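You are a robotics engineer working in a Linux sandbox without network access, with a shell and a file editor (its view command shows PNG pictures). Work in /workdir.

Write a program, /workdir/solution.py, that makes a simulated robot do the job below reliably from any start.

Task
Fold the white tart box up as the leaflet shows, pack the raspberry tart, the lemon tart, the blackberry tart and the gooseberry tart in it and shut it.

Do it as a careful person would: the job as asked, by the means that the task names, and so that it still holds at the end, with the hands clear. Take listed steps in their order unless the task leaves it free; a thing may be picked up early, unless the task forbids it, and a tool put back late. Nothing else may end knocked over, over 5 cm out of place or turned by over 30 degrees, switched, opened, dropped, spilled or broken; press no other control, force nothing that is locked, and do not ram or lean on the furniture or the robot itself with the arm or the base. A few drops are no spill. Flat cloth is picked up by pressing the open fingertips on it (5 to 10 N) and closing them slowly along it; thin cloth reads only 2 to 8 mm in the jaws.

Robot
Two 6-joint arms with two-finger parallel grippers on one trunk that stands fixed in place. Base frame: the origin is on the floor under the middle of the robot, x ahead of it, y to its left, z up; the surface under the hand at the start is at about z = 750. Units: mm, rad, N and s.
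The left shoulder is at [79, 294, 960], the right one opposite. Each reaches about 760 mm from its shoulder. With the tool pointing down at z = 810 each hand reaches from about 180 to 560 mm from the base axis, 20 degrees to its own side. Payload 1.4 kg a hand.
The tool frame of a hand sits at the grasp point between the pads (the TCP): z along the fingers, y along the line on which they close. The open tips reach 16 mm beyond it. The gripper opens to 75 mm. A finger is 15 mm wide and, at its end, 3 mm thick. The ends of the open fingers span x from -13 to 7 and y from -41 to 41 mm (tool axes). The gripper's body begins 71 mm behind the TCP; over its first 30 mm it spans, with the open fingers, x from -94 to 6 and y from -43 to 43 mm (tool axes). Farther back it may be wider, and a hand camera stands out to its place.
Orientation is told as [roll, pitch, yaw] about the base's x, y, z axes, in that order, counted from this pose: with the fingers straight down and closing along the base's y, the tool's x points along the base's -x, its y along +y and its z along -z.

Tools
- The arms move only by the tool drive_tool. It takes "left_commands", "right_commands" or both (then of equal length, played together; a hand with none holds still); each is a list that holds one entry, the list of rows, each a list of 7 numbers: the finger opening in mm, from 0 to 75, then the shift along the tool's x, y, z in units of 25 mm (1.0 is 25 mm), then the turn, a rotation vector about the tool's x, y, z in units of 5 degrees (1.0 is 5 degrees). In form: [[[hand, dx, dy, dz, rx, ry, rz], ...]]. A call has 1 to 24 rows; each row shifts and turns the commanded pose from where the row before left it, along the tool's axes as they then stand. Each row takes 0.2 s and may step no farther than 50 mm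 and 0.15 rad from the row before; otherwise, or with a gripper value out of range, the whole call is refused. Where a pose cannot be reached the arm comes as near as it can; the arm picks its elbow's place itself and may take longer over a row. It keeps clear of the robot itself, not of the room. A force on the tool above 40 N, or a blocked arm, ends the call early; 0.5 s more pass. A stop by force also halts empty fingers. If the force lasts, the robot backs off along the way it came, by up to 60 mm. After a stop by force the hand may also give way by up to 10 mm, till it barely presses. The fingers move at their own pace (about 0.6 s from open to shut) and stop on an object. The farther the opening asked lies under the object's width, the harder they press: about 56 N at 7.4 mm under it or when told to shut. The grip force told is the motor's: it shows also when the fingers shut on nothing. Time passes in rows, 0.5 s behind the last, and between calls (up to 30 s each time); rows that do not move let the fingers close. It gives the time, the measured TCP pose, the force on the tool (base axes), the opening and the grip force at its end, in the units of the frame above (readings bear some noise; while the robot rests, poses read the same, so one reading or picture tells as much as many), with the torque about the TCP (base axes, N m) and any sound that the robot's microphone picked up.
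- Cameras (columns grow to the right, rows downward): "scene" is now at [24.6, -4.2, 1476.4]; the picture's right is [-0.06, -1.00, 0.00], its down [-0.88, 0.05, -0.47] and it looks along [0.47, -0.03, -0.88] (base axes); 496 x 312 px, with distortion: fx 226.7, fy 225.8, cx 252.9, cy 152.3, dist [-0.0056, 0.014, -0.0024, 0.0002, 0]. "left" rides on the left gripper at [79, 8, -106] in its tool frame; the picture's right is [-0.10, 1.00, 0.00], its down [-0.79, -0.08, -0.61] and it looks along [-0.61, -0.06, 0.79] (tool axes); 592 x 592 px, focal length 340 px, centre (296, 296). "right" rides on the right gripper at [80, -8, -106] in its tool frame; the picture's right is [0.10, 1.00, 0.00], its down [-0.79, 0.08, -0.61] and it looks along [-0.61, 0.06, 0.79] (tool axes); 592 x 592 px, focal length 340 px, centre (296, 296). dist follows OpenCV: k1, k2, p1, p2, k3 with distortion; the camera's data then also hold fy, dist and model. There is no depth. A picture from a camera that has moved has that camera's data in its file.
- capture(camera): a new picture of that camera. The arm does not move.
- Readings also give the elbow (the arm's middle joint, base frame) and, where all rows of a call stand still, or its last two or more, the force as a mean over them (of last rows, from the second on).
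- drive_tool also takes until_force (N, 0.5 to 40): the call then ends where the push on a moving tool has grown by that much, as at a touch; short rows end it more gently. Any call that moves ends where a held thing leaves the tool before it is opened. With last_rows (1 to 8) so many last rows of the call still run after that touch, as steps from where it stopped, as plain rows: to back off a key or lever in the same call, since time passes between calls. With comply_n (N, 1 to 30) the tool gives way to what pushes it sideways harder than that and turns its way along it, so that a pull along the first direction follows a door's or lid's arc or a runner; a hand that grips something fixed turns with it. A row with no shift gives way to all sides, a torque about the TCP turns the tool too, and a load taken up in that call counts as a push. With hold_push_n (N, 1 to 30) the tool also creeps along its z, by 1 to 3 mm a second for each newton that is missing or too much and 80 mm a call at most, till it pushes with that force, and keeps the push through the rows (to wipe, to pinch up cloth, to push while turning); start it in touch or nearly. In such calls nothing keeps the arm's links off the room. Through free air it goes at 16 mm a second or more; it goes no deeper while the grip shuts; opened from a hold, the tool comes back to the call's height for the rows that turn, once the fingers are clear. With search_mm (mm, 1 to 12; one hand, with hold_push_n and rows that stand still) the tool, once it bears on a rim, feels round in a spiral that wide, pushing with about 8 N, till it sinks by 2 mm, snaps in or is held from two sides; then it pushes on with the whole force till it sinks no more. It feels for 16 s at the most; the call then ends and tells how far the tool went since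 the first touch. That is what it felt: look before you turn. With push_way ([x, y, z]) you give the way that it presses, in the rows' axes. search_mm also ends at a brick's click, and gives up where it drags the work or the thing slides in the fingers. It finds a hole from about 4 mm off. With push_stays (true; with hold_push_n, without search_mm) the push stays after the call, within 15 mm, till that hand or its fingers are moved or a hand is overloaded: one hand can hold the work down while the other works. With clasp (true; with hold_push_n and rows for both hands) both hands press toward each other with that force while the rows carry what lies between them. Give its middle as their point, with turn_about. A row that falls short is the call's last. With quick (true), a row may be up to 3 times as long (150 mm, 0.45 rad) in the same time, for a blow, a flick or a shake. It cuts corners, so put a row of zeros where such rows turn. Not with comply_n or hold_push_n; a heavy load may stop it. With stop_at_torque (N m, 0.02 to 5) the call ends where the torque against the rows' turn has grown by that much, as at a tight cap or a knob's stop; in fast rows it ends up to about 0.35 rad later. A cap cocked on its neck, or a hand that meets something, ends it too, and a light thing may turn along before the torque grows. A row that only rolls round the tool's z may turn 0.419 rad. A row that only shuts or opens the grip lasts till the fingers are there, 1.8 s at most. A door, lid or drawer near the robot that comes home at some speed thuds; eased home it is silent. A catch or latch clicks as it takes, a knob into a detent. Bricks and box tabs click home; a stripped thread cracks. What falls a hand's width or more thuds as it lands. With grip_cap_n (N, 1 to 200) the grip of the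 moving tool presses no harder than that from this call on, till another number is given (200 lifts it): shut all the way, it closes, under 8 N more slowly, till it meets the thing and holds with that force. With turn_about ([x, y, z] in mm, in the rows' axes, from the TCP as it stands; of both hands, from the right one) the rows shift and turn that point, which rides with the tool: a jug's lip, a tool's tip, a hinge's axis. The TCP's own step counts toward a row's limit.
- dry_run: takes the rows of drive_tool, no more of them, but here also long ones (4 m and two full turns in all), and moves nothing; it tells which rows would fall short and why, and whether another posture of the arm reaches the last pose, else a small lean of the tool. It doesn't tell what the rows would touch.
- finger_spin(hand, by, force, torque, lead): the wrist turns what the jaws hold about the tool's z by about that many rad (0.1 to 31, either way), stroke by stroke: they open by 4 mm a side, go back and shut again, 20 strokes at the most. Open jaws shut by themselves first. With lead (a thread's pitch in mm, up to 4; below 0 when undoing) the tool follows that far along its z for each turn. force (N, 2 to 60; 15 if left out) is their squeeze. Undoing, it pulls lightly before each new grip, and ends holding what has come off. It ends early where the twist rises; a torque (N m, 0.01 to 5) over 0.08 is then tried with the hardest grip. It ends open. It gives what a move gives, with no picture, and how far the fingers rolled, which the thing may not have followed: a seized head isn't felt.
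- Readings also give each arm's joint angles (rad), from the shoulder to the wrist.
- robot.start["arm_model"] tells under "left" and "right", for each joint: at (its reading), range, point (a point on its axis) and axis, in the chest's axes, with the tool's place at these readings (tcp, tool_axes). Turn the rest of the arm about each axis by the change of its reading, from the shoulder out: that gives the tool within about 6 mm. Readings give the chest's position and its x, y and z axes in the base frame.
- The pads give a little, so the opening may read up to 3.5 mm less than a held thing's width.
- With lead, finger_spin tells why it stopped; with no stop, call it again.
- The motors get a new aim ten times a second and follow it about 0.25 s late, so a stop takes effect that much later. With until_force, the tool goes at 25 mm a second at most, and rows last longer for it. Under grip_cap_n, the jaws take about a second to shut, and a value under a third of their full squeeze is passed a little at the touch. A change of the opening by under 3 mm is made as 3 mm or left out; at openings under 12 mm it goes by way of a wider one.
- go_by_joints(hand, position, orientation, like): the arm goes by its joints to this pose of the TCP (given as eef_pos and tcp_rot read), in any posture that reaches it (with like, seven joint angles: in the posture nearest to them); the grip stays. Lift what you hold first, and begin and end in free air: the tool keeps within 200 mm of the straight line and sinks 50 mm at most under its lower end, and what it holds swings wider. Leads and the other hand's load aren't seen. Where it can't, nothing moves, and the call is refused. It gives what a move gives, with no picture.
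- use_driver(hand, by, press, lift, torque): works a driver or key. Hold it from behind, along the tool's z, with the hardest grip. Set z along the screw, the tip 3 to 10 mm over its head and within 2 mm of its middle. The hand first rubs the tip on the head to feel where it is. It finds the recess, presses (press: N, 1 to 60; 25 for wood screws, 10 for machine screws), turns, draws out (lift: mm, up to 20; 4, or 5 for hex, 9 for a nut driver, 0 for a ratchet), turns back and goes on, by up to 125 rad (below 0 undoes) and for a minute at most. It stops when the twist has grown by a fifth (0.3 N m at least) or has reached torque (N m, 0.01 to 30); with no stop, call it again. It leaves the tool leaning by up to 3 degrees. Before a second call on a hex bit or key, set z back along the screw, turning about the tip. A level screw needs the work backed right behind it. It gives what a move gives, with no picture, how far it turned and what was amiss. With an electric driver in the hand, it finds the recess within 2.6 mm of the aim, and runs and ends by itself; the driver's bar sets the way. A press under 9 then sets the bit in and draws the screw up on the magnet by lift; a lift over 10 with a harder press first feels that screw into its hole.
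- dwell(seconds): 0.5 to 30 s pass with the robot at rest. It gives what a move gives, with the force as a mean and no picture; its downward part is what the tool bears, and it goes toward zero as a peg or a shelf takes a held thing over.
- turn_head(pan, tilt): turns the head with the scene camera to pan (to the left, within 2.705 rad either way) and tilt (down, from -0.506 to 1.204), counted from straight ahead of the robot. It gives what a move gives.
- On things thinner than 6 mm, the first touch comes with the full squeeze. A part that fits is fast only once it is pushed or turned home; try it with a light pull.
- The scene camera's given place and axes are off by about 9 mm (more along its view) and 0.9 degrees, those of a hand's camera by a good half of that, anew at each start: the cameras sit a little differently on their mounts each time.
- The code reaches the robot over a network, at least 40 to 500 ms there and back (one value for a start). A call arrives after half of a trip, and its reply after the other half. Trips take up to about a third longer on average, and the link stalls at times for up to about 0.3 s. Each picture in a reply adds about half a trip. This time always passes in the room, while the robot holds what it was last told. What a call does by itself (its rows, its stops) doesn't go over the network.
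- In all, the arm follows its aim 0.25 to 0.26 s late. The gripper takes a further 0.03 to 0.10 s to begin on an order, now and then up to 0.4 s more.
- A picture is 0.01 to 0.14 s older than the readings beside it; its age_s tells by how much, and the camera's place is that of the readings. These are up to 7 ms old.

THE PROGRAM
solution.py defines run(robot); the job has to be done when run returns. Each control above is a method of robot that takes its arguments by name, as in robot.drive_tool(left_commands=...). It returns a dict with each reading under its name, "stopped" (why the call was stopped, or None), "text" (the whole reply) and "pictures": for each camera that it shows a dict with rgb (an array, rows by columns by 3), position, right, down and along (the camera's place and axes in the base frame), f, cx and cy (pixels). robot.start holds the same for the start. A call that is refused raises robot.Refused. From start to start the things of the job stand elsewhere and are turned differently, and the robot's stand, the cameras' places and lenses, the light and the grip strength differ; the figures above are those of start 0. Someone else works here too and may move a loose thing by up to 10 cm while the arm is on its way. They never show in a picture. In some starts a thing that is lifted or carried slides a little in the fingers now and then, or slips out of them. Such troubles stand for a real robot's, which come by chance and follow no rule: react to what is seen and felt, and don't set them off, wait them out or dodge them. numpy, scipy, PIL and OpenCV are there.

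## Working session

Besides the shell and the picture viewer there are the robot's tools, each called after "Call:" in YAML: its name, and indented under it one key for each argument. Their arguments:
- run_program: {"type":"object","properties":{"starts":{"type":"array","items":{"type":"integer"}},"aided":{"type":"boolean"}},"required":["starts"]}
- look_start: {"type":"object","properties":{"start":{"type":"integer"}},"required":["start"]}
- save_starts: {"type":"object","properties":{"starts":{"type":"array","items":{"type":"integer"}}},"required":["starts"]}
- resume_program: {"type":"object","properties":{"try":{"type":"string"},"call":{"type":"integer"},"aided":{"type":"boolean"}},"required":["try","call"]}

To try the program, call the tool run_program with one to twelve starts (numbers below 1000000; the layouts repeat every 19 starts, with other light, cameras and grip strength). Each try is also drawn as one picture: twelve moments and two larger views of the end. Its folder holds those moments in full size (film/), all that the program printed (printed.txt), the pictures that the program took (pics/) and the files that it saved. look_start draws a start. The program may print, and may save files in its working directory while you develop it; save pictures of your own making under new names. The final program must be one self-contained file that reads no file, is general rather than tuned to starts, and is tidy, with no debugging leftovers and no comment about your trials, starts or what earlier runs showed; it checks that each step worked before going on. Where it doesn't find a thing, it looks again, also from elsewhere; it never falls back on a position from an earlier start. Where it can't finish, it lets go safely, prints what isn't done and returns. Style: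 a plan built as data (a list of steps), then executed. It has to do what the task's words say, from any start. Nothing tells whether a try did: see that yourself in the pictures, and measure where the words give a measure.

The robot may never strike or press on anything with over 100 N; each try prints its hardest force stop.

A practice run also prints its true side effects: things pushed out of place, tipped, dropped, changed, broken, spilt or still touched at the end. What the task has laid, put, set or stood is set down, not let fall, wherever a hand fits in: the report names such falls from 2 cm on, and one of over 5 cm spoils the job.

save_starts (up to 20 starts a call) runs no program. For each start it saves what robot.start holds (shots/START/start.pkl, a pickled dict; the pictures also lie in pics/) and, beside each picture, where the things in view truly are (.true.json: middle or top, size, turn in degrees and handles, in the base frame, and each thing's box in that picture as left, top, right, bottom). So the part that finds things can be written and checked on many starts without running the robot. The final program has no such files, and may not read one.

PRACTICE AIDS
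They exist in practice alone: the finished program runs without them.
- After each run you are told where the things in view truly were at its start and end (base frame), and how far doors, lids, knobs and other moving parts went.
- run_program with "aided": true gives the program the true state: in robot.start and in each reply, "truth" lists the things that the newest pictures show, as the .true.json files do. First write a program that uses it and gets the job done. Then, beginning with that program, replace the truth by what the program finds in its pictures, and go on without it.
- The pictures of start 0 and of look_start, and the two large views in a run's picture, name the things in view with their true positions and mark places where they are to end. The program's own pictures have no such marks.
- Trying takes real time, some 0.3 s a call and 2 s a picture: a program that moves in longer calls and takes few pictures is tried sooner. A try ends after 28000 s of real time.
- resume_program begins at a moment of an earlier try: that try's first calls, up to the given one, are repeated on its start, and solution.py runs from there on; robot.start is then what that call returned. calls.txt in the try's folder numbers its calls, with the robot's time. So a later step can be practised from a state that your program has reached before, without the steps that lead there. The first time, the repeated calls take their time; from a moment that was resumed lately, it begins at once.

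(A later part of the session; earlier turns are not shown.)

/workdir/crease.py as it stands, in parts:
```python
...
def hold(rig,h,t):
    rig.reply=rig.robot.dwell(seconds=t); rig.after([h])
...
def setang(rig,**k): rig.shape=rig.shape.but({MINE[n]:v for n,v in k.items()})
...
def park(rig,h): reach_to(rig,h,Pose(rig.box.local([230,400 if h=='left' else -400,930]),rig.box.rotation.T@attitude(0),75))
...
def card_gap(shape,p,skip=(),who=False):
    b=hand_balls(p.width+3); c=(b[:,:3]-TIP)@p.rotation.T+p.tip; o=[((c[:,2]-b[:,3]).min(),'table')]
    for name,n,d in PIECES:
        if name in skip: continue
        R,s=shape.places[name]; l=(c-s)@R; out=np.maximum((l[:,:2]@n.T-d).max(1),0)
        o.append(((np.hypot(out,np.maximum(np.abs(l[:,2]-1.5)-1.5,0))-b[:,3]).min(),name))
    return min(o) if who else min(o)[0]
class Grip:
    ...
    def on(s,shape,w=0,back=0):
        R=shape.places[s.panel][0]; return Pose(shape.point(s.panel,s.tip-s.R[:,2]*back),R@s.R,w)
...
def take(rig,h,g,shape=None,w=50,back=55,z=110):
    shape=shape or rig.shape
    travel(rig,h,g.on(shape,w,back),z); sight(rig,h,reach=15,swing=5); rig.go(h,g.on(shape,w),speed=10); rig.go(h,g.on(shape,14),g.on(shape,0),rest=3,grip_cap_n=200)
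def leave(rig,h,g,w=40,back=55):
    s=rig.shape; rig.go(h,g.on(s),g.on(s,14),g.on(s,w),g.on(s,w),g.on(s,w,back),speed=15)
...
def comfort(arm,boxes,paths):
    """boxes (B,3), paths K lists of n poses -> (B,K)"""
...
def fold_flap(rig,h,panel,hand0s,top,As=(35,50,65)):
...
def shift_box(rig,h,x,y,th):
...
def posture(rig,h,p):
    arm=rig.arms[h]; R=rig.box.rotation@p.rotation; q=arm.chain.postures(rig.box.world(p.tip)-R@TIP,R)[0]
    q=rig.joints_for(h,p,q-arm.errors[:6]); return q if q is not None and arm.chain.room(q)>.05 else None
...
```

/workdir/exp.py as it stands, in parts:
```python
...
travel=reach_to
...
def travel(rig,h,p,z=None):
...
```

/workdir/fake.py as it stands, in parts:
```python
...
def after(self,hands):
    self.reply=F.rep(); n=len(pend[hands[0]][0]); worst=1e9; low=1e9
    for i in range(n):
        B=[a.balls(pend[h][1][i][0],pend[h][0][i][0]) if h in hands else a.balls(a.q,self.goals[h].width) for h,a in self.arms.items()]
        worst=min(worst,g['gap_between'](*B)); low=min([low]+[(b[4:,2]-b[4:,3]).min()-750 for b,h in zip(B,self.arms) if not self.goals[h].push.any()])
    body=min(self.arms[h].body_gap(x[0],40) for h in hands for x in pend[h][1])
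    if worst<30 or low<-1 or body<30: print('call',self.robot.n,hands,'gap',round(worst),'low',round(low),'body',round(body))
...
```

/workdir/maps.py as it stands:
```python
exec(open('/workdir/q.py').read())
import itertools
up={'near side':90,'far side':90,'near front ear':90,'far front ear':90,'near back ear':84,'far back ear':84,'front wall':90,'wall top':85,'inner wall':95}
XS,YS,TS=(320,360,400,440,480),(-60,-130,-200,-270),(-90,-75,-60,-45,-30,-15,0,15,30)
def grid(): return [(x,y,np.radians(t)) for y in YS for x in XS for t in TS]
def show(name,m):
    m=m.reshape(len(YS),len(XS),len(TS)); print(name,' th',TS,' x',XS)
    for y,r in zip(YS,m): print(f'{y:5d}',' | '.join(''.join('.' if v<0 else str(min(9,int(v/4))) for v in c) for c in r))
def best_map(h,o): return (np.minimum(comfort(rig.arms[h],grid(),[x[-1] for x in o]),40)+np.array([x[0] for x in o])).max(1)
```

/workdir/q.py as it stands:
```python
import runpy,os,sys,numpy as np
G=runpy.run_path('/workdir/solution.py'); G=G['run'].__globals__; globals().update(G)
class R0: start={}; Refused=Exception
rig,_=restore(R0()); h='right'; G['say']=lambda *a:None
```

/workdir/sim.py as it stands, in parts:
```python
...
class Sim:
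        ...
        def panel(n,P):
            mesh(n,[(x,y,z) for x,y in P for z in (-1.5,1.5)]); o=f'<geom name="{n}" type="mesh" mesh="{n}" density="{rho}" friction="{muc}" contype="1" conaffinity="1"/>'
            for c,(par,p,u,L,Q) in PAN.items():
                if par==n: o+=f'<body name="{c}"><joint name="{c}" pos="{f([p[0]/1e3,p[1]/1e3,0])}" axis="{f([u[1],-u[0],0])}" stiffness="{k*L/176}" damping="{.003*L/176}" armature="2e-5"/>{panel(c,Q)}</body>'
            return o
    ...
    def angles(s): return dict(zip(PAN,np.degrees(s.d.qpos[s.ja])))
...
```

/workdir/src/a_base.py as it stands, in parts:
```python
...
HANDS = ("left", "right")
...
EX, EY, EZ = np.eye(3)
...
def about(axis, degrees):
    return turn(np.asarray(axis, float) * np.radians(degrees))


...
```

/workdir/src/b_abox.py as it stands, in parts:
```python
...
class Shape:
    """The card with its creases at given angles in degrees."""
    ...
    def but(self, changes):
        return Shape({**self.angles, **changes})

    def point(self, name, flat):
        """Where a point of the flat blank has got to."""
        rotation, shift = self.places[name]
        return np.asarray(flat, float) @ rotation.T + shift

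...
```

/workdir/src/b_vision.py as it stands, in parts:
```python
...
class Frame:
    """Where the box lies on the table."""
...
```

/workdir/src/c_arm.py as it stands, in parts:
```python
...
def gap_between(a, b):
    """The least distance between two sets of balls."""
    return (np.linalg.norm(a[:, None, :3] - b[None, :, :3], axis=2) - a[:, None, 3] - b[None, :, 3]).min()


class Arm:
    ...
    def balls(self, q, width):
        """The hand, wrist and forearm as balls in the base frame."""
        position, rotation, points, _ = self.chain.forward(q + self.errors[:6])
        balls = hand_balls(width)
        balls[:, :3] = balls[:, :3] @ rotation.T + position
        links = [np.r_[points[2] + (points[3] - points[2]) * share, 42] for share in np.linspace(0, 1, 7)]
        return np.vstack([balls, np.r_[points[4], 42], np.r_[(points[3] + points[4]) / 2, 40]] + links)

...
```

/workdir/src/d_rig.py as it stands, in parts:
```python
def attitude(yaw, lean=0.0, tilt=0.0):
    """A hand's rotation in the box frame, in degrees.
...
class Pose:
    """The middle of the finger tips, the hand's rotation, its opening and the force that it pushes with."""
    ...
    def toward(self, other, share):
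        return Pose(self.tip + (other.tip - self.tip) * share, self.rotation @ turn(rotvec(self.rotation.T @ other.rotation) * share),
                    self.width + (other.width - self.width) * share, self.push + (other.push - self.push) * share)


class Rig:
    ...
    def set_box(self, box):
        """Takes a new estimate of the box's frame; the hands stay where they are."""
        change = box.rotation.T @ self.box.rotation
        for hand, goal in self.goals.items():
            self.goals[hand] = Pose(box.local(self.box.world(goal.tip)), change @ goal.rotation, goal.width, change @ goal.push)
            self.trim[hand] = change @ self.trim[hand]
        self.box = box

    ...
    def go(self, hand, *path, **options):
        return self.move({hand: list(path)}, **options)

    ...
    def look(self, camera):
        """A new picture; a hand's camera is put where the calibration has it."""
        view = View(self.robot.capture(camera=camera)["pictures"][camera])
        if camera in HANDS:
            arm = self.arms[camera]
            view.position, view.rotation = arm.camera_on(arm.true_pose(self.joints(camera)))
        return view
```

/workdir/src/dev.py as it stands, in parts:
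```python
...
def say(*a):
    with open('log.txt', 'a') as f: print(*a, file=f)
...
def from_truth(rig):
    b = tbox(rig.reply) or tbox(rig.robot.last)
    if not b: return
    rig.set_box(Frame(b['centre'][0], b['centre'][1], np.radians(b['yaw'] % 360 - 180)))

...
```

```bash
cd /workdir && grep -E '^#(26[89]|270|277|278|28[5-9]|30[5-7]) ' runs/073_start14/log.txt runs/072_start14/log.txt -h | cut -c1-170; ls runs/073_start14/pics | tr '\n' ' '
```

```text
#277 r g[45,-279,144] e[1.9,-0.1,0.6] w2 F[-4,2,0] r[0,-1,0] M[6,3,1] G53 B432,-166,751,7 BW32 FBe84 FL62 FS89 FWg1 LID-2 NBe84 NS89 NW1 
#278 r g[45,-282,63] e[1.8,1.0,0.2] w2 F[1,0,4] r[0,0,0] M[16,8,-2] G53 B439,-178,775,6 tilt15 BW31 FBe83 FL154 FS89 FWg1 NBe83 NS89 NW1 WT80 
#285 r g[-97,-232,95] e[0.4,2.7,-1.7] w70 F[-3,2,2] r[1,-1,0] M[4,1,8] G0 B434,-167,751,7 BW32 FBe84 FL92 FS89 FWg1 LID-2 NBe83 NS89 NW1 WT80 
#286 r g[-97,-232,95] e[3.2,-0.1,-0.2] w6 F[-1,-1,2] r[0,-1,0] M[11,-10,3] G9 B443,-161,766,5 tilt7 BW31 FBe83 FL92 FS89 FWg1 LID2 NBe83 NS89 NW12 WT80 
#287 r g[-77,-222,110] e[10.8,3.6,-1.5] w6 F[-5,0,0] r[1,-3,0] M[14,-26,3] G10 B465,-160,759,3 tilt4 BW31 FBe83 FL92 FS89 FWg1 LID2 NBe83 NS89 NW86 WT80 
#288 r g[-77,-222,110] e[7.2,3.3,-0.7] w6 F[-4,0,0] r[1,-2,-1] M[13,-22,0] G8 B463,-162,758,2 tilt3 BW31 FBe83 FL92 FS89 FWg1 LID1 NBe83 NS89 NW88 WT80 
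#289 r g[-91,-229,100] e[-1.3,0.1,-2.9] w2 F[5,-2,-1] r[0,0,-1] M[-5,7,-6] G53 B425,-160,754,8 tilt1 BW29 FBe83 FL92 FS89 FWg1 LID-2 NBe83 NS89 NW59 WT80 
#305 r g[-88,-185,79] e[1.9,2.6,-3.5] w2 F[0,-4,0] r[0,-1,0] M[2,-7,-5] G53 B419,-107,757,-39 tilt3 BW28 FBe83 FL92 FS89 FWg1 IW99 NBe82 NS89 NW73 WT80 
#306 r g[-59,-184,76] e[4.0,3.4,-5.2] w2 F[-2,-2,2] r[2,-2,0] M[-1,-26,-6] G53 B428,-116,752,-42 BW28 FBe83 FL92 FS89 FWg1 IW99 LID1 NBe82 NS89 NW150 WT80 
#307 r g[-59,-184,76] e[2.9,3.5,-3.4] w2 F[-2,-1,1] r[1,-1,0] M[1,-20,0] G53 B426,-114,753,-42 tilt1 BW29 FBe83 FL92 FS89 FWg1 IW99 LID1 NBe82 NS89 NW151 WT80 
#268 r g[45,-289,139] e[1.4,1.2,-0.3] w2 F[2,-4,-1] r[1,-1,0] M[8,-4,8] G53 B406,-163,754,11 tilt2 BW33 FBe84 FL2 FS89 FWg1 LID-1 NBe84 NS89 NW1 WT80 
#269 r g[45,-260,141] e[1.4,5.1,-2.6] w2 F[0,0,3] r[2,-1,1] M[18,1,10] G54 B446,-169,757,3 tilt3 BW30 FBe83 FL108 FS89 FW90 FWg1 IW99 NBe83 NS89 NW1 WT80 
#270 r g[45,-260,141] e[1.4,2.1,0.7] w2 F[-1,0,3] r[1,-1,0] M[18,3,8] G53 B451,-175,756,2 tilt3 BW31 FBe83 FL108 FS89 FW90 FWg1 IW99 NBe83 NS89 NW1 WT80 
333_right.json 333_right.png 334_scene.json 334_scene.png 342_right.json 342_right.png 343_scene.json 343_scene.png 352_right.json 352_right.png 353_scene.json 353_scene.png 358_right.json 358_right.png 359_scene.json 359_scene.png 361_right.json 361_right.png 362_scene.json 362_scene.png 370_right.json 370_right.png 371_scene.json 371_scene.png 379_right.json 379_right.png 380_scene.json 380_scene.png 388_scene.json 388_scene.png 
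```

```bash
cd /workdir && cat >> crease.py <<'E'
def flap_options(rig,panel,hand0s,top,As):
    depth=18 if top<130 else 25
    S=rig.shape; A0=S.angles['back wall']; end=.64*(top-12); o=[]; s={'near wing':-1,'far wing':1,'flap':0}[panel]
    for al in ([s*a for a in (-30,-5,20,40)] if s else (-45,0,45)):
      for lam in range(-60,61,12):
        for f in (0,1):
          g=Grip(panel,al,depth,lam,f)
          for h0 in hand0s:
            first=S.but({panel:h0}); a=[g.on(first,72,55),g.on(first,72)]
            c0=min(card_gap(S,p) for p in a+[a[0].toward(a[1],.6)])
            if c0<3: continue
            for A in As:
                shapes=[first]+[S.but({'back wall':b,panel:t}) for b,t in (((A0+A)/2,(h0+top)/2),(A,top))]+[S.but({panel:max(end,h0)})]
                P=[g.on(s) for s in shapes]+[g.on(shapes[-1],30,45)]
                c=min(card_gap(s,p,(g.panel,)) for s,p in zip(shapes+[shapes[-1]],P))
                if c>-3: o.append((min(c,0)*3+min(c0-12,0)*1.5-abs(A-A0)/6-(h0-S.angles[panel])/8-abs(lam)/25,(h0,A,round(c0),round(c)),g,a+P))
    return o
def lid_path(S,r,yaw,psis,side,x=0):
    A0=S.angles['back wall']; P=[]; C=[]
    for (b,l),psi in zip(((A0-8,0),(A0+10,3),(65,8),(90,14),(90,35),(90,55),(90,72),(90,82),(90,90)),np.interp([0,.1,.3,.5,.65,.8,.9,.95,1],[0,.5,1],psis)):
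        s=S.but({'back wall':b,'lid':l}); p=Pose(s.point('lid',[x,-140.8-r,-2]),about(EX,psi)@about(EY,-side)@attitude(yaw),0); P.append(p); C.append(s)
    P=[P[0].but(shift=-P[0].rotation[:,2]*50)]+P
    return P,[S]+C
def best_lid_path(rig,h):
    o=[]
    for yaw in range(0,360,45):
        for p0 in (55,65,75):
            for p1 in (20,35,50):
                for p2 in (-10,10,30):
                    for side in (0,25):
                        P,C=lid_path(rig.shape,155,yaw,(p0,p1,p2),side); c=min(card_gap(s,p.but(shift=s.places['lid'][0]@EZ*-4)) for s,p in zip(C,P))
                        if c>-3: o.append((c,(yaw,p0,p1,p2,side),P))
    m=comfort(rig.arms[h],[rig.box.values],[x[-1] for x in o])[0]; i=m.argmax(); say('lid',round(m[i]),o[i][:2],len(o)); return o[i][-1]
E
./x 073 328 <<'E'
from_truth(rig); setang(rig,BW=26,FL=92,NW=90,FWg=0,LID=-3)
fold_flap(rig,h,'far wing',(0,15,30,45),105,(26,35,50))
if rig.shape.angles['far wing']<40: setang(rig,FWg=58)
fold_flap(rig,h,'far wing',(60,75,90),155)
if rig.shape.angles['far wing']<70: setang(rig,FWg=88)
shift_box(rig,h,400,-110,-10)
park(rig,h); rig.look('scene')
best_lid_path(rig,h)
E
grep -v '^#' /tmp/fk/log.txt
```

```text
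runs/073_start14/ck_at_328.pkl
fake ok
fold far wing 17 30 26 [11, 13] (-30, 18, 60, 0) 476
fold far wing 28 75 50 [19, 0] (-5, 25, 24, 0) 208
shift 30 near side (-20, 26, 0, 1)
lid 35 (np.float64(-2.63127616778808), (315, 65, 20, -10, 25)) 72
```

Call:
resume_program:
  try: "073_start14"
  call: 328
  aided: true

```text
start 14: the program ran to its end; ended at 907 s after 29 calls; force stops 0; side effects: none; picture: runs/074_start14/film.png
truly, at the start (base frame, mm): white tart box middle [350.0, -206.0, 751.0], turned 161.0 degrees; raspberry tart middle [378.0, 179.0, 763.0], turned -114.0 degrees; white tart box inside top [349.0, -208.0, 753.0], turned 161.0 degrees; lemon tart middle [343.0, 100.0, 763.0], turned -114.0 degrees; blackberry tart middle [456.0, 145.0, 763.0], turned -114.0 degrees; gooseberry tart middle [422.0, 66.0, 763.0], turned -114.0 degrees; small baking sheet middle [400.0, 123.0, 755.0], turned -114.0 degrees; white tart box right front ear middle [284.0, -59.0, 751.0], turned to -0.0 degrees (shut 90.0, open 0.0); white tart box right side middle [245.0, -170.0, 751.0], turned to 0.0 degrees (shut 90.0, open 0.0); white tart box front wall middle [388.0, -96.0, 751.0], turned to -0.0 degrees (shut 90.0, open 0.0); white tart box wall top middle [397.0, -70.0, 751.0], turned to -0.0 degrees (shut 90.0, open 0.0); white tart box inner wall middle [406.0, -44.0, 751.0], turned to 0.0 degrees (shut 90.0, open 0.0); white tart box right back ear middle [207.0, -279.0, 751.0], turned to 0.0 degrees (shut 90.0, open 0.0); white tart box left front ear middle [493.0, -131.0, 751.0], turned to -0.0 degrees (shut 90.0, open 0.0); white tart box left side middle [455.0, -242.0, 751.0], turned to 0.0 degrees (shut 90.0, open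 0.0); white tart box back wall middle [312.0, -316.0, 751.0], turned to -0.0 degrees (shut 90.0, open 0.0)
truly, at the end (base frame, mm): white tart box middle [396.0, -108.0, 751.0], turned 169.0 degrees; raspberry tart middle [378.0, 180.0, 763.0], turned -114.0 degrees; white tart box inside top [396.0, -109.0, 753.0], turned 169.0 degrees; lemon tart middle [343.0, 101.0, 763.0], turned -114.0 degrees; blackberry tart middle [457.0, 145.0, 763.0], turned -114.0 degrees; gooseberry tart middle [422.0, 66.0, 763.0], turned -114.0 degrees; white tart box lid flap middle [344.0, -381.0, 873.0], turned to 91.7 degrees (shut 90.0, open 0.0); white tart box right lid wing middle [277.0, -294.0, 834.0], turned to 89.4 degrees (shut 90.0, open 0.0); white tart box lid middle [356.0, -315.0, 815.0], turned to -1.7 degrees (shut 90.0, open 0.0); white tart box left lid wing middle [438.0, -325.0, 834.0], turned to 91.0 degrees (shut 90.0, open 0.0); white tart box right back ear middle [320.0, -186.0, 777.0], turned to 82.6 degrees (shut 90.0, open 0.0); white tart box back wall middle [375.0, -219.0, 764.0], turned to 29.2 degrees (shut 90.0, open 0.0); white tart box left back ear middle [438.0, -209.0, 777.0], turned to 82.7 degrees (shut 90.0, open 0.0); white tart box right side middle [311.0, -91.0, 776.0], turned to 88.8 degrees (shut 90.0, open 0.0); small baking sheet middle [400.0, 123.0, 755.0], turned -114.0 degrees; white tart box left side middle [482.0, -124.0, 776.0], turned to 88.8 degrees (shut 90.0, open 0.0)
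truly, parts that move: white tart box right front ear turns from 90 (shut) to 0 (open) degrees: -0 at the start, -0 to 89.7 on the way, 89.6 at the end; white tart box right side turns from 90 (shut) to 0 (open) degrees: 0 at the start, 0 to 89 on the way, 88.8 at the end; white tart box front wall turns from 90 (shut) to 0 (open) degrees: -0 at the start, -0 to 89.5 on the way, 89.5 at the end; white tart box wall top turns from 90 (shut) to 0 (open) degrees: -0 at the start, -0 to 80.5 on the way, 80.5 at the end; white tart box inner wall turns from 90 (shut) to 0 (open) degrees: 0 at the start, 0 to 98.6 on the way, 98.5 at the end; white tart box right back ear turns from 90 (shut) to 0 (open) degrees: 0 at the start, 0 to 83.6 on the way, 82.6 at the end; white tart box left front ear turns from 90 (shut) to 0 (open) degrees: -0 at the start, -0 to -0 on the way, -0 at the end; white tart box left side turns from 90 (shut) to 0 (open) degrees: 0 at the start, 0 to 89 on the way, 88.8 at the end
```

```bash
cd /workdir && L2X='s/ (FS|NS|FW|IW|WT|NFe|FFe)[0-9]+//g;' ./l2 60 | tail -60
```

```text
/workdir/runs/074_start14
fold far wing 17 30 26 [11, 13] (-30, 18, 60, 0) 476
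#329 r g[121,-234,90] e[-0,0,-1] w72 F[-4,1,1] B418,-105,751,-39 BW26 FL92 LID-2 NW90 
#332 r g[97,-196,58] e[-2,0,-1] w72 F[4,-2,-3] B418,-105,751,-39 BW26 FL92 LID-2 NW90 
#333 r g[97,-196,58] e[-1,3,1] w5 F[4,0,0] B410,-95,777,-37 tilt12 BW27 FL92 FWg18 LID1 NW90 
#334 r g[77,-193,66] e[-4,5,0] w2 F[3,1,-1] B407,-90,776,-36 tilt12 BW27 FL92 FWg98 LID2 NW90 
#335 r g[77,-193,66] e[-2,4,-0] w2 F[2,1,0] B409,-93,773,-36 tilt10 BW27 FL92 FWg100 LID1 NW90 
#336 r g[91,-193,64] e[3,1,-1] w2 F[-3,0,1] B424,-104,762,-40 tilt5 BW27 FL92 FWg60 LID-3 NW90 
#337 r g[102,-222,97] e[1,2,0] w30 F[0,0,-2] B420,-102,756,-40 tilt3 BW27 FL92 FWg58 LID-2 NW90 
fold far wing 23 75 35 [19, 0] (-5, 25, 24, 0) 205
#338 r g[101,-211,138] e[-0,3,-2] w72 F[-4,-3,-1] B420,-102,756,-40 tilt3 BW27 FL92 FWg58 LID-2 NW90 
#341 r g[88,-211,85] e[-0,2,-0] w72 F[0,-1,2] B420,-102,756,-40 tilt3 BW27 FL92 FWg58 LID-2 NW90 
#342 r g[88,-211,85] e[-0,2,-2] w2 F[4,2,0] B416,-102,757,-40 tilt3 BW26 FL92 FWg76 LID-1 NW89 
#343 r g[59,-205,90] e[-1,1,-4] w2 F[0,-1,3] B411,-103,753,-38 tilt1 BW28 FL92 FWg153 LID4 NW89 
#344 r g[59,-205,90] e[-0,3,-3] w2 F[0,-2,0] B412,-103,753,-38 tilt1 BW29 FL92 FWg153 LID3 NW89 
#345 r g[81,-211,86] e[3,2,-0] w2 F[-3,-2,0] B419,-105,758,-40 tilt4 BW29 FL92 FWg93 LID-3 NW89 
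#346 r g[80,-210,131] e[1,2,-1] w30 F[1,1,-2] B416,-103,751,-40 BW29 FL92 FWg91 LID-2 NW89 
shift 30 near side (-20, 26, 0, 1)
#347 r g[-86,-20,82] e[0,2,2] w50 F[-1,-6,0] B416,-103,751,-40 BW29 LID-2 NW89 
#350 r g[-86,-20,28] e[0,1,1] w50 F[1,-1,2] B416,-103,751,-40 BW29 NW89 
#351 r g[-86,-20,28] e[0,3,-0] w2 F[0,-2,2] B416,-102,751,-40 BW29 NW89 
#352 r g[-75,-78,28] e[-1,5,0] w2 F[0,5,4] B396,-108,752,-11 BW29 NW89 
#353 r g[-86,-20,82] e[-0,2,-0] w40 F[0,0,-2] B396,-108,751,-11 BW29 NW89 
#356 r g[-110,-319,180] e[-1,2,-2] w75 F[3,-1,1] B396,-108,751,-11 BW29 LID-2 NW89 
lid 32 (np.float64(-1.7567945633147186), (315, 65, 20, -10, 25)) 126
```

```bash
cd /workdir && ./x 074 356 <<'E'
from_truth(rig); setang(rig,BW=29,FL=92,NW=90,FWg=90,LID=-2)
P=best_lid_path(rig,h)
travel(rig,h,P[0]); rig.go(h,P[1],speed=10); rig.look('scene')
for p in P[2:-2]: rig.go(h,p,speed=10,spin=4)
rig.look('scene'); rig.look('left')
E
grep -v '^#' /tmp/fk/log.txt
```

```text
runs/074_start14/ck_at_356.pkl
fake ok
lid 29 (np.float64(-1.815184430110758), (315, 65, 20, -10, 25)) 126
```

Call:
resume_program:
  try: "074_start14"
  call: 356
  aided: true

```text
start 14: the program ran to its end; ended at 930 s after 11 calls; force stops 0; side effects: tart sheet was pushed out of place; tart box back is still touched; tart box lid is still touched; picture: runs/075_start14/film.png
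truly, at the start (base frame, mm): white tart box middle [350.0, -206.0, 751.0], turned 161.0 degrees; raspberry tart middle [378.0, 179.0, 763.0], turned -114.0 degrees; white tart box inside top [349.0, -208.0, 753.0], turned 161.0 degrees; lemon tart middle [343.0, 100.0, 763.0], turned -114.0 degrees; blackberry tart middle [456.0, 145.0, 763.0], turned -114.0 degrees; gooseberry tart middle [422.0, 66.0, 763.0], turned -114.0 degrees; small baking sheet middle [400.0, 123.0, 755.0], turned -114.0 degrees; white tart box right front ear middle [284.0, -59.0, 751.0], turned to -0.0 degrees (shut 90.0, open 0.0); white tart box right side middle [245.0, -170.0, 751.0], turned to 0.0 degrees (shut 90.0, open 0.0); white tart box front wall middle [388.0, -96.0, 751.0], turned to -0.0 degrees (shut 90.0, open 0.0); white tart box wall top middle [397.0, -70.0, 751.0], turned to -0.0 degrees (shut 90.0, open 0.0); white tart box inner wall middle [406.0, -44.0, 751.0], turned to 0.0 degrees (shut 90.0, open 0.0); white tart box right back ear middle [207.0, -279.0, 751.0], turned to 0.0 degrees (shut 90.0, open 0.0); white tart box left front ear middle [493.0, -131.0, 751.0], turned to -0.0 degrees (shut 90.0, open 0.0); white tart box left side middle [455.0, -242.0, 751.0], turned to 0.0 degrees (shut 90.0, open 0.0); white tart box back wall middle [312.0, -316.0, 751.0], turned to -0.0 degrees (shut 90.0, open 0.0)
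truly, at the end (base frame, mm): white tart box middle [426.0, 19.0, 778.0], turned 166.0 degrees; raspberry tart middle [377.0, 258.0, 763.0], turned -104.0 degrees; white tart box inside top [425.0, 18.0, 780.0], turned 166.0 degrees; lemon tart middle [357.0, 174.0, 763.0], turned -104.0 degrees; blackberry tart middle [461.0, 236.0, 763.0], turned -105.0 degrees; gooseberry tart middle [440.0, 153.0, 763.0], turned -104.0 degrees; white tart box back wall middle [406.0, -59.0, 829.0], turned to 89.5 degrees (shut 90.0, open 0.0); white tart box right back ear middle [349.0, -41.0, 828.0], turned to 89.6 degrees (shut 90.0, open 0.0); white tart box lid middle [415.0, -24.0, 934.0], turned to 2.9 degrees (shut 90.0, open 0.0); white tart box right lid wing middle [340.0, 15.0, 931.0], turned to 89.4 degrees (shut 90.0, open 0.0); white tart box right side middle [343.0, 48.0, 802.0], turned to 88.7 degrees (shut 90.0, open 0.0); white tart box left side middle [512.0, 5.0, 802.0], turned to 88.7 degrees (shut 90.0, open 0.0); white tart box lid flap middle [426.0, 22.0, 1008.0], turned to 91.7 degrees (shut 90.0, open 0.0); white tart box inner wall middle [447.0, 105.0, 778.0], turned to 98.5 degrees (shut 90.0, open 0.0); white tart box wall top middle [450.0, 115.0, 800.0], turned to 80.5 degrees (shut 90.0, open 0.0); white tart box front wall middle [449.0, 111.0, 775.0], turned to 89.5 degrees (shut 90.0, open 0.0)
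truly, parts that move: white tart box right front ear turns from 90 (shut) to 0 (open) degrees: -0 at the start, -0 to -0 on the way, -0 at the end; white tart box right side turns from 90 (shut) to 0 (open) degrees: 0 at the start, 0 to 88.8 on the way, 88.7 at the end; white tart box front wall turns from 90 (shut) to 0 (open) degrees: -0 at the start, -0 to 89.5 on the way, 89.5 at the end; white tart box wall top turns from 90 (shut) to 0 (open) degrees: -0 at the start, -0 to 80.5 on the way, 80.5 at the end; white tart box inner wall turns from 90 (shut) to 0 (open) degrees: 0 at the start, 0 to 98.6 on the way, 98.5 at the end; white tart box right back ear turns from 90 (shut) to 0 (open) degrees: 0 at the start, 0 to 89.9 on the way, 89.6 at the end; white tart box left front ear turns from 90 (shut) to 0 (open) degrees: -0 at the start, -0 to -0 on the way, -0 at the end; white tart box left side turns from 90 (shut) to 0 (open) degrees: 0 at the start, 0 to 88.9 on the way, 88.7 at the end
```

```bash
cd /workdir && L2X='s/ (FS|NS|FW|IW|WT|NFe|FFe)[0-9]+//g;' ./l2 60 | tail -60
```

```text
/workdir/runs/075_start14
lid 29 (np.float64(-1.815184430110758), (315, 65, 20, -10, 25)) 126
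#357 r g[-21,-325,91] e[-0,1,-1] w0 F[-1,3,2] B396,-108,751,-11 BW29 FL92 FWg91 LID-2 NW89 
#358 r g[0,-283,71] e[-1,3,-1] w0 F[1,-5,-4] B396,-108,751,-11 BW29 FL92 FWg91 LID-2 NW89 
#360 r g[0,-247,134] e[-0,2,-2] w0 F[1,-5,-2] B396,-108,751,-11 BW43 FL92 FWg91 NW89 
#361 r g[0,-161,193] e[-0,1,0] w0 F[-1,0,-4] B404,-76,755,-12 tilt2 BW59 FL92 FWg91 LID2 NW89 
#362 r g[0,-58,202] e[-0,0,1] w0 F[-5,-3,-2] B404,-75,753,-13 tilt1 BW87 FL92 FWg91 LID6 NW89 
#363 r g[0,-6,180] e[-0,0,1] w0 F[-3,-4,-2] B400,-70,785,-16 tilt22 BW88 FL92 FWg91 LID6 NW89 
#364 r g[0,33,142] e[1,-2,2] w0 F[-4,-6,0] B418,-26,802,-16 tilt33 BW90 FL92 FWg91 LID3 NW89 
#365 r g[0,55,102] e[1,-2,2] w0 F[-3,-6,-1] B426,19,778,-14 tilt17 BW89 FL92 FWg91 LID3 NW89 
```

```bash
cd /workdir && cat >> crease.py <<'E'
def front_grip(rig,h='left'):
    o=[]
    for al in (-50,-30,0):
        for lam in range(-50,1,10):
            for f in (0,1):
                g=Grip('front wall',al,28,lam,f); g.tip[2]=4.9; P=[g.on(rig.shape,40,55),g.on(rig.shape,40)]
                c=min(min(card_gap(rig.shape,p) for p in P),card_gap(rig.shape.but({'back wall':90,'lid':52}),g.on(rig.shape,10),('front wall','inner wall','wall top','near front ear','far front ear')))
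                o.append((c,g,P))
    m=comfort(rig.arms[h],[rig.box.values],[x[-1] for x in o])[0]; i=np.minimum(m,[x[0]*2 for x in o]).argmax(); say('front',round(m[i]),round(o[i][0]),o[i][1].args); return o[i][1]
E
./x 074 356 <<'E'
from_truth(rig); setang(rig,BW=29,FL=92,NW=90,FWg=90,LID=-2)
P=best_lid_path(rig,h); g=front_grip(rig)
take(rig,'left',g,w=40)
travel(rig,h,P[0]); rig.go(h,P[1],speed=10)
for p in P[2:-3]: rig.go(h,p,speed=10,spin=4)
rig.look('scene'); hold(rig,h,4)
leave(rig,'left',g,w=40,back=70)
rig.go(h,P[-3],speed=5,spin=4); rig.look('scene')
E
grep -v '^#' /tmp/fk/log.txt
```

```text
runs/074_start14/ck_at_356.pkl
call 365 ['right'] gap 8 low 54 body 231
call 366 ['right'] gap -33 low 54 body 209
call 368 ['right'] gap -33 low 54 body 209
call 369 ['left'] gap -35 low 53 body 39
call 370 ['right'] gap -29 low 107 body 185
fake ok
lid 29 (np.float64(-1.815184430110758), (315, 65, 20, -10, 25)) 126
front 5 -9 (-50, 28, -40, 1)
```

```bash
cd /workdir && cat >> crease.py <<'E'
def socket(S,bw,lid,a,b,lean,flip,x=0,gapA=0,gapB=0,flap=92):
    s=S.but({'back wall':bw,'lid':lid,'flap':flap}); A=s.point('lid',[x,-314+a,-gapA]); B=s.point('flap',[x,-314-b,-gapB]); y=B-A; w=np.linalg.norm(y); y/=w
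    z=np.cross(y,EX); z=z*np.cos(np.radians(lean))+EX*np.sin(np.radians(lean)); y=y*(-1 if flip else 1)
    return Pose((A+B)/2,np.c_[np.cross(y,z),y,z],w),s
def fork(S,bw,lid,a,slant,lean,flip,x=0,gap=0,w=66):
    s=S.but({'back wall':bw,'lid':lid}); A=s.point('lid',[x,-314+a,-gap]); y=about(EX,slant)@s.places['lid'][0][:,2]
    z=np.cross(y,EX); z=z*np.cos(np.radians(lean))+EX*np.sin(np.radians(lean)); Y=y*(-1 if flip else 1)
    return Pose(A+y*w/2,np.c_[np.cross(Y,z),Y,z],w),s
def shut_path(S,lean,flip,x):
    A0=S.angles['back wall']; k=(lean,flip,x)
    L=[fork(S,A0,0,-25,0,*k,10,72),fork(S,A0,0,35,0,*k,10,72),fork(S,50,2,35,8,*k),fork(S,70,5,32,20,*k),socket(S,84,8,26,24,*k,0,10),socket(S,86,12,26,24,*k,0,-5),
       socket(S,86,30,26,24,*k,0,-5),socket(S,88,50,26,24,*k,0,-3),socket(S,90,66,26,24,*k,0,-6),socket(S,90,76,26,22,*k,0,-9),socket(S,90,82,26,18,*k,0,-6)]
    return [p for p,s in L],[s for p,s in L]
E
./x 074 356 <<'E' >/dev/null
pass
E
cat > m5.py <<'E'
exec(open('maps.py').read())
S=Shape({**up,'back wall':30,'flap':92,'near wing':90,'far wing':90}); o=[]
for lean in (-20,0,20,40,55):
    for f in (0,1):
        P,C=shut_path(S,lean,f,-30); print(lean,f,[round(card_gap(s,p)) for p,s in zip(P,C)],P[5].rotation[:,2].round(2)); o.append(P)
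for hh in HANDS:
  for a,b in ((0,99),(0,5),(5,99)): show(f'{hh} {a} {b}',comfort(rig.arms[hh],grid(),[P[a:b] for P in o]).max(1))
E
python3 m5.py
```

```text
-20 0 [27, 7, -2, 0, 1, -4, -4, -3, -4, -3, -4] [-0.3  0.5 -0.8]
-20 1 [27, 7, -1, 0, 1, -4, -4, -3, -4, -2, -4] [-0.3  0.5 -0.8]
0 0 [27, 6, -1, 0, 1, -4, -4, -2, -4, -3, -4] [ 0.   0.5 -0.8]
0 1 [27, 6, -1, 0, 1, -4, -4, -2, -4, -3, -4] [ 0.   0.5 -0.8]
20 0 [27, 7, -1, 0, 1, -4, -4, -3, -4, -2, -4] [ 0.3  0.5 -0.8]
20 1 [27, 7, -2, 0, 1, -4, -4, -3, -4, -3, -4] [ 0.3  0.5 -0.8]
40 0 [26, 7, -1, -1, 0, -4, -4, -3, -4, -2, -4] [ 0.6  0.4 -0.7]
40 1 [26, 7, -2, -1, 0, -4, -4, -3, -4, -6, -4] [ 0.6  0.4 -0.7]
55 0 [25, 7, -2, -1, -1, -4, -4, -4, -4, -4, -4] [ 0.8  0.3 -0.5]
55 1 [20, 7, -3, -2, -2, -7, -7, -5, -8, -8, -8] [ 0.8  0.3 -0.5]
left 0 99  th (-90, -75, -60, -45, -30, -15, 0, 15, 30)  x (320, 360, 400, 440, 480)
  -60 ......... | ......... | .0....... | ......... | .........
 -130 ......... | ......... | ......... | ......... | .........
 -200 ......... | ......... | ......... | ......... | .........
 -270 ......... | ......... | ......... | ......... | .........
left 0 5  th (-90, -75, -60, -45, -30, -15, 0, 15, 30)  x (320, 360, 400, 440, 480)
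  -60 ......... | ......... | 00....... | 21....... | 21.......
 -130 ......... | ......... | 00....... | 20....... | 20.......
 -200 ......... | ......... | 0........ | 0........ | 0........
 -270 ......... | ......... | ......... | ......... | .........
left 5 99  th (-90, -75, -60, -45, -30, -15, 0, 15, 30)  x (320, 360, 400, 440, 480)
  -60 99995.... | 999991... | .99999... | .99999... | .29999...
 -130 99990.... | 99999.... | .9999.... | .9999.... | ..999....
 -200 9999..... | .999..... | .999..... | .399..... | ..99.....
 -270 .97...... | .99...... | .09...... | ..9...... | .........
right 0 99  th (-90, -75, -60, -45, -30, -15, 0, 15, 30)  x (320, 360, 400, 440, 480)
  -60 ......... | ......... | ......832 | ......997 | ......997
 -130 ......... | ......... | .....1822 | .....496. | .....697.
 -200 ......... | .....1... | .....152. | ....1666. | ....0986.
 -270 ......... | .....0... | ....115.. | ....166.. | ....496..
right 0 5  th (-90, -75, -60, -45, -30, -15, 0, 15, 30)  x (320, 360, 400, 440, 480)
  -60 ......496 | .....3696 | 00..47996 | 2...49997 | 21..99997
 -130 .......50 | .....2461 | 0...47962 | 2..06996. | 2..69997.
 -200 ......... | .....101. | ....1165. | ...06666. | ...79986.
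 -270 ......... | .....0... | ....116.. | ..12366.. | 0.36696..
right 5 99  th (-90, -75, -60, -45, -30, -15, 0, 15, 30)  x (320, 360, 400, 440, 480)
  -60 .......11 | .....0.42 | .....4869 | .....3999 | ......999
 -130 ......221 | ....24542 | ....29898 | ....39999 | ....39999
 -200 ...134411 | ...075942 | ...099994 | ....99999 | ....99999
 -270 ..1415210 | ..0679940 | ...699962 | ...699998 | ...399999
```

```bash
cd /workdir && cat >> crease.py <<'E'
def best_shut(rig,h):
    o=[(l,f,x) for l in (0,20,40) for f in (0,1) for x in (-30,0)]; P=[shut_path(rig.shape,*k)[0] for k in o]
    m=comfort(rig.arms[h],[rig.box.values],P)[0]; i=(np.minimum(m,25)-[k[0]/10+abs(k[2])/10 for k in o]).argmax(); say('shut',round(m[i]),o[i]); return P[i]
def peek(rig):
    if 'pictures' in rig.robot.start: rig.look('scene'); rig.reply={**rig.reply,'truth':rig.robot.last['truth']}; rig.after([])
E
./x 074 356 <<'E'
from_truth(rig); setang(rig,BW=29,FL=92,NW=90,FWg=90,LID=-2)
shift_box(rig,h,430,-170,5)
P=best_shut(rig,h)
travel(rig,h,P[0]); rig.go(h,P[1],speed=10)
for p in P[2:5]: rig.go(h,p,speed=8,spin=4)
peek(rig); from_truth(rig); rig.set_box(Frame(*(rig.box.values+[3,0,0])))
for p in P[5:]: rig.go(h,p,speed=6,spin=4); peek(rig)
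E
grep -v '^#' /tmp/fk/log.txt
```

```text
runs/074_start14/ck_at_356.pkl
fake ok
shift 30 near side (-20, 26, 0, 1)
shut 27 (40, 0, 0)
```

Call:
resume_program:
  try: "074_start14"
  call: 356
  aided: true

```text
start 14: the program ran to its end; ended at 955 s after 28 calls; force stops 0; side effects: tart sheet tipped; tart sheet on the floor; tart lemon on the floor; tart blackberry on the floor; tart gooseberry on the floor; tart sheet was pushed out of place; picture: runs/076_start14/film.png
truly, at the start (base frame, mm): white tart box middle [350.0, -206.0, 751.0], turned 161.0 degrees; raspberry tart middle [378.0, 179.0, 763.0], turned -114.0 degrees; white tart box inside top [349.0, -208.0, 753.0], turned 161.0 degrees; lemon tart middle [343.0, 100.0, 763.0], turned -114.0 degrees; blackberry tart middle [456.0, 145.0, 763.0], turned -114.0 degrees; gooseberry tart middle [422.0, 66.0, 763.0], turned -114.0 degrees; small baking sheet middle [400.0, 123.0, 755.0], turned -114.0 degrees; white tart box right front ear middle [284.0, -59.0, 751.0], turned to -0.0 degrees (shut 90.0, open 0.0); white tart box right side middle [245.0, -170.0, 751.0], turned to 0.0 degrees (shut 90.0, open 0.0); white tart box front wall middle [388.0, -96.0, 751.0], turned to -0.0 degrees (shut 90.0, open 0.0); white tart box wall top middle [397.0, -70.0, 751.0], turned to -0.0 degrees (shut 90.0, open 0.0); white tart box inner wall middle [406.0, -44.0, 751.0], turned to 0.0 degrees (shut 90.0, open 0.0); white tart box right back ear middle [207.0, -279.0, 751.0], turned to 0.0 degrees (shut 90.0, open 0.0); white tart box left front ear middle [493.0, -131.0, 751.0], turned to -0.0 degrees (shut 90.0, open 0.0); white tart box left side middle [455.0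, -242.0, 751.0], turned to 0.0 degrees (shut 90.0, open 0.0); white tart box back wall middle [312.0, -316.0, 751.0], turned to -0.0 degrees (shut 90.0, open 0.0)
truly, at the end (base frame, mm): white tart box middle [418.0, 90.0, 751.0], turned -172.0 degrees; raspberry tart middle [352.0, 265.0, 9.0], turned 80.0 degrees; white tart box inside top [418.0, 88.0, 753.0], turned -172.0 degrees; lemon tart middle [307.0, 387.0, 21.0], turned -24.0 degrees; gooseberry tart middle [409.0, 398.0, 22.0], turned -40.0 degrees; white tart box lid flap middle [427.0, 21.0, 914.0], turned to 154.6 degrees (shut 90.0, open 0.0); white tart box lid middle [432.0, -12.0, 854.0], turned to 85.0 degrees (shut 90.0, open 0.0); white tart box right lid wing middle [349.0, -4.0, 850.0], turned to 91.4 degrees (shut 90.0, open 0.0); white tart box left lid wing middle [510.0, 18.0, 850.0], turned to 91.8 degrees (shut 90.0, open 0.0); white tart box right back ear middle [365.0, 8.0, 776.0], turned to 120.9 degrees (shut 90.0, open 0.0); white tart box back wall middle [433.0, -23.0, 763.0], turned to 27.1 degrees (shut 90.0, open 0.0); white tart box right side middle [332.0, 78.0, 776.0], turned to 88.8 degrees (shut 90.0, open 0.0); white tart box left side middle [504.0, 102.0, 776.0], turned to 88.7 degrees (shut 90.0, open 0.0); white tart box wall top middle [406.0, 178.0, 801.0], turned to 80.5 degrees (shut 90.0, open 0.0); white tart box inner wall middle [407.0, 174.0, 778.0], turned to 98.5 degrees (shut 90.0, open 0.0); white tart box front wall middle [406.0, 181.0, 776.0], turned to 89.5 degrees (shut 90.0, open 0.0)
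truly, parts that move: white tart box right front ear turns from 90 (shut) to 0 (open) degrees: -0 at the start, -0 to 89.6 on the way, 89.6 at the end; white tart box right side turns from 90 (shut) to 0 (open) degrees: 0 at the start, 0 to 89 on the way, 88.8 at the end; white tart box front wall turns from 90 (shut) to 0 (open) degrees: -0 at the start, -0 to 89.5 on the way, 89.5 at the end; white tart box wall top turns from 90 (shut) to 0 (open) degrees: -0 at the start, -0 to 80.5 on the way, 80.5 at the end; white tart box inner wall turns from 90 (shut) to 0 (open) degrees: 0 at the start, 0 to 98.5 on the way, 98.5 at the end; white tart box right back ear turns from 90 (shut) to 0 (open) degrees: 0 at the start, 0 to 120.9 on the way, 120.9 at the end; white tart box left front ear turns from 90 (shut) to 0 (open) degrees: -0 at the start, -0 to -0 on the way, -0 at the end; white tart box left side turns from 90 (shut) to 0 (open) degrees: 0 at the start, 0 to 88.8 on the way, 88.7 at the end
```

```bash
cd /workdir && L2X='s/ (FS|NS|FW|IW|WT|NFe|FFe)[0-9]+//g;' ./l2 60 | tail -22
```

```text
#362 r g[-35,-98,28] e[1,5,-0] w2 F[0,1,-1] B426,-168,752,5 BW29 NW89 
#363 r g[-86,-20,82] e[4,3,0] w40 F[-1,0,-2] B427,-168,751,6 BW29 NW89 
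shut 24 (40, 0, 0)
#366 r g[0,-296,184] e[-2,1,0] w72 F[-3,7,0] B427,-168,751,6 BW29 LID-2 NW89 
#367 r g[0,-296,144] e[-0,1,3] w72 F[-1,0,1] B427,-168,751,6 BW29 LID-2 NW89 
#368 r g[0,-243,114] e[0,2,1] w72 F[-2,1,0] B427,-168,751,6 BW29 LID-2 NW89 
#369 r g[0,-187,171] e[0,2,1] w66 F[2,-4,-2] B427,-167,752,6 BW51 NW89 
#370 r g[0,-119,203] e[-1,1,1] w66 F[2,-3,-1] B423,-126,760,5 tilt5 BW55 LID1 NW89 
#371 r g[0,-80,215] e[-0,-3,-4] w44 F[0,-2,1] B423,-48,774,3 tilt14 BW39 LID-5 NW89 
#372 B424,-48,774,3 tilt14 BW39 FL100 FWg91 LID-5 NW89 
#373 r g[0,-62,205] e[-2,-2,-0] w40 F[-3,-2,0] B423,68,766,1 tilt8 BW51 FL112 FWg91 LID-3 NW89 
#374 B423,68,766,1 tilt8 BW51 FL112 FWg91 LID-3 NW89 
#375 r g[0,-16,188] e[2,-0,4] w39 F[-4,-4,0] B424,69,752,1 BW71 FL114 FWg91 LID3 NW89 
#376 B424,69,752,1 BW71 FL115 FWg91 LID3 NW89 
#377 r g[0,32,149] e[3,0,9] w34 F[-3,-5,5] B419,82,751,4 BW56 FL127 FWg91 LID38 NW89  heard: thud, thud
#378 B419,82,751,4 BW55 FL127 NW89  heard: thud, thud
#379 r g[0,57,104] e[3,-16,23] w33 F[-4,-5,16] B419,82,751,4 BW28 FL138 NW89 
#380 B419,82,751,4 BW28 FL138 LID83 NW89 
#381 r g[0,62,79] e[7,-27,48] w33 F[-1,-6,30] B421,88,751,6 BW29 FL155 LID83 NW90 
#382 B421,88,751,6 BW29 FWg91 LID83 NW90 
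#383 r g[0,66,64] e[8,-32,58] w33 F[2,5,38] B418,90,751,8 BW27 FWg92 LID85 NW91 
#384 B418,90,751,8 BW27 FL155 FWg92 LID85 NW91 
```

```bash
cd /workdir && cat >> crease.py <<'E'
def holders(S,top=52):
    o=[]; closed=S.but({'back wall':90,'lid':top})
    for k,als,lams in (('near side',(25,40,55),range(-50,51,10)),('far side',(-25,-40,-55),range(-50,51,10)),('front wall',(-50,50),range(-50,51,10))):
      for al in als:
        for lam in lams:
            for f in (0,1):
                g=Grip(k,al,28,lam,f); w=0
                if k=='front wall': g.tip[2]=4.9; w=8
                P=[g.on(S,30+w,60),g.on(S,30+w)]
                c=min(min(card_gap(S,p) for p in P),card_gap(closed,g.on(S,30+w),(k,'inner wall','wall top','near front ear','far front ear')))
                if c>1: o.append((c,g,P))
    return o
def lid_paths(S):
    o=[]
    for yaw in range(0,360,45):
        for p0 in (60,70):
            for p1 in (30,45):
                for p2 in (10,30):
                    for side in (0,25):
                        P,C=lid_path(S,150,yaw,(p0,p1,p2),side); c=min(card_gap(s,p.but(shift=s.places['lid'][0]@EZ*-4)) for s,p in zip(C,P))
                        if c>-4: o.append((c,(yaw,p0,p1,p2,side),P))
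    return o
def arms_gap(rig,pl,pr):
    ql,qr=posture(rig,'left',pl),posture(rig,'right',pr)
    return -99 if ql is None or qr is None else gap_between(rig.arms['left'].balls(ql,pl.width),rig.arms['right'].balls(qr,pr.width))
E
./x 074 356 <<'E' >/dev/null
pass
E
cat > m6.py <<'E'
exec(open('maps.py').read())
S=Shape({**up,'back wall':30,'flap':92,'near wing':90,'far wing':90})
H=holders(S); print([(x[1].panel[:4],x[1].args,round(x[0])) for x in H]); show('left',comfort(rig.arms['left'],grid(),[x[-1] for x in H]).max(1))
L=lid_paths(S); print(len(L)); show('right',comfort(rig.arms['right'],grid(),[x[-1] for x in L]).max(1))
for b in ((400,-110,-10),(400,-150,-15),(430,-110,-20),(380,-130,-25)):
    rig.box=Frame(b[0],b[1],np.radians(b[2])); a=comfort(rig.arms['left'],[rig.box.values],[x[-1] for x in H])[0]; c=comfort(rig.arms['right'],[rig.box.values],[x[-1] for x in L])[0]
    r=[(min(a[i],c[j],arms_gap(rig,H[i][-1][1],L[j][-1][6])-28),round(a[i]),round(c[j]),H[i][1].panel,H[i][1].args,L[j][1]) for i in np.argsort(-a)[:4] for j in np.argsort(-c)[:12]]
    print(b,max(r))
E
python3 m6.py
```

```text
[]Traceback (most recent call last):
  File "/workdir/m6.py", line 3, in <module>
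    H=holders(S); print([(x[1].panel[:4],x[1].args,round(x[0])) for x in H]); show('left',comfort(rig.arms['left'],grid(),[x[-1] for x in H]).max(1))
                                                                                          ~~~~~~~^^^^^^^^^^^^^^^^^^^^^^^^^^^^^^^^^^^^^^^^^^^^
  File "/workdir/solution.py", line 1270, in comfort
    f=Frame(*b); R=f.rotation@rots; pos=f.world(tips)-R@TIP
                   ~~~~~~~~~~^~~~~
ValueError: matmul: Input operand 1 has a mismatch in its core dimension 0, with gufunc signature (n?,k),(k,m?)->(n?,m?) (size 0 is different from 3)
```

```bash
cd /workdir && cat > m7.py <<'E'
exec(open('maps.py').read())
S=Shape({**up,'back wall':30,'flap':92,'near wing':90,'far wing':90})
for k,al,lam in (('near side',40,-40),('near side',40,40),('near side',25,-50),('near side',25,50),('front wall',-50,-50),('front wall',-50,50)):
  for f in (0,1):
    g=Grip(k,al,28,lam,f); p=g.on(S,30)
    print(k,al,lam,f,p.tip.round(),p.rotation[:,2].round(1),card_gap(S,p,(),True),[ (lambda c:(round(c[0]),c[1]))(card_gap(S.but({'back wall':90,'lid':t}),p,(k,'inner wall','wall top','near front ear','far front ear'),True)) for t in (35,45,52)])
E
python3 m7.py
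```

```text
near side 40 -40 0 [-86.  40.  30.] [ 0.   0.6 -0.8] (np.float64(-15.339954625814727), 'near side') [(-16, 'lid'), (-13, 'near wing'), (-16, 'lid')]
near side 40 -40 1 [-86.  40.  30.] [ 0.   0.6 -0.8] (np.float64(5.816255163679131), 'near side') [(-27, 'near wing'), (-16, 'lid'), (-17, 'lid')]
near side 40 40 0 [-86.  40.  30.] [ 0.  -0.6 -0.8] (np.float64(10.0), 'near side') [(-4, 'flap'), (-13, 'flap'), (-17, 'lid')]
near side 40 40 1 [-86.  40.  30.] [ 0.  -0.6 -0.8] (np.float64(-10.0), 'wall top') [(-8, 'front wall'), (-8, 'front wall'), (-8, 'front wall')]
near side 25 -50 0 [-86.  25.  30.] [ 0.   0.8 -0.6] (np.float64(-10.864389410446222), 'near side') [(-13, 'near wing'), (-16, 'lid'), (-15, 'lid')]
near side 25 -50 1 [-86.  25.  30.] [ 0.   0.8 -0.6] (np.float64(-5.407324928437495), 'near wing') [(-16, 'lid'), (-17, 'lid'), (-11, 'lid')]
near side 25 50 0 [-86.  25.  30.] [ 0.  -0.8 -0.6] (np.float64(10.0), 'near side') [(0, 'flap'), (-16, 'flap'), (-17, 'flap')]
near side 25 50 1 [-86.  25.  30.] [ 0.  -0.8 -0.6] (np.float64(-8.803027819961898), 'front wall') [(-9, 'front wall'), (-9, 'front wall'), (-9, 'front wall')]
front wall -50 -50 0 [-50.  92.  30.] [ 0.8 -0.  -0.6] (np.float64(-6.9087226582405075), 'near side') [(-7, 'near side'), (-7, 'near side'), (-7, 'near side')]
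front wall -50 -50 1 [-50.  92.  30.] [ 0.8 -0.  -0.6] (np.float64(3.2258760529761155), 'inner wall') [(4, 'near side'), (-7, 'flap'), (-7, 'flap')]
front wall -50 50 0 [-50.  92.  30.] [-0.8 -0.  -0.6] (np.float64(-10.191717378810747), 'far side') [(-10, 'far side'), (-10, 'far side'), (-15, 'flap')]
front wall -50 50 1 [-50.  92.  30.] [-0.8 -0.  -0.6] (np.float64(-17.0), 'front wall') [(-6, 'far side'), (-6, 'far side'), (-6, 'far side')]
```

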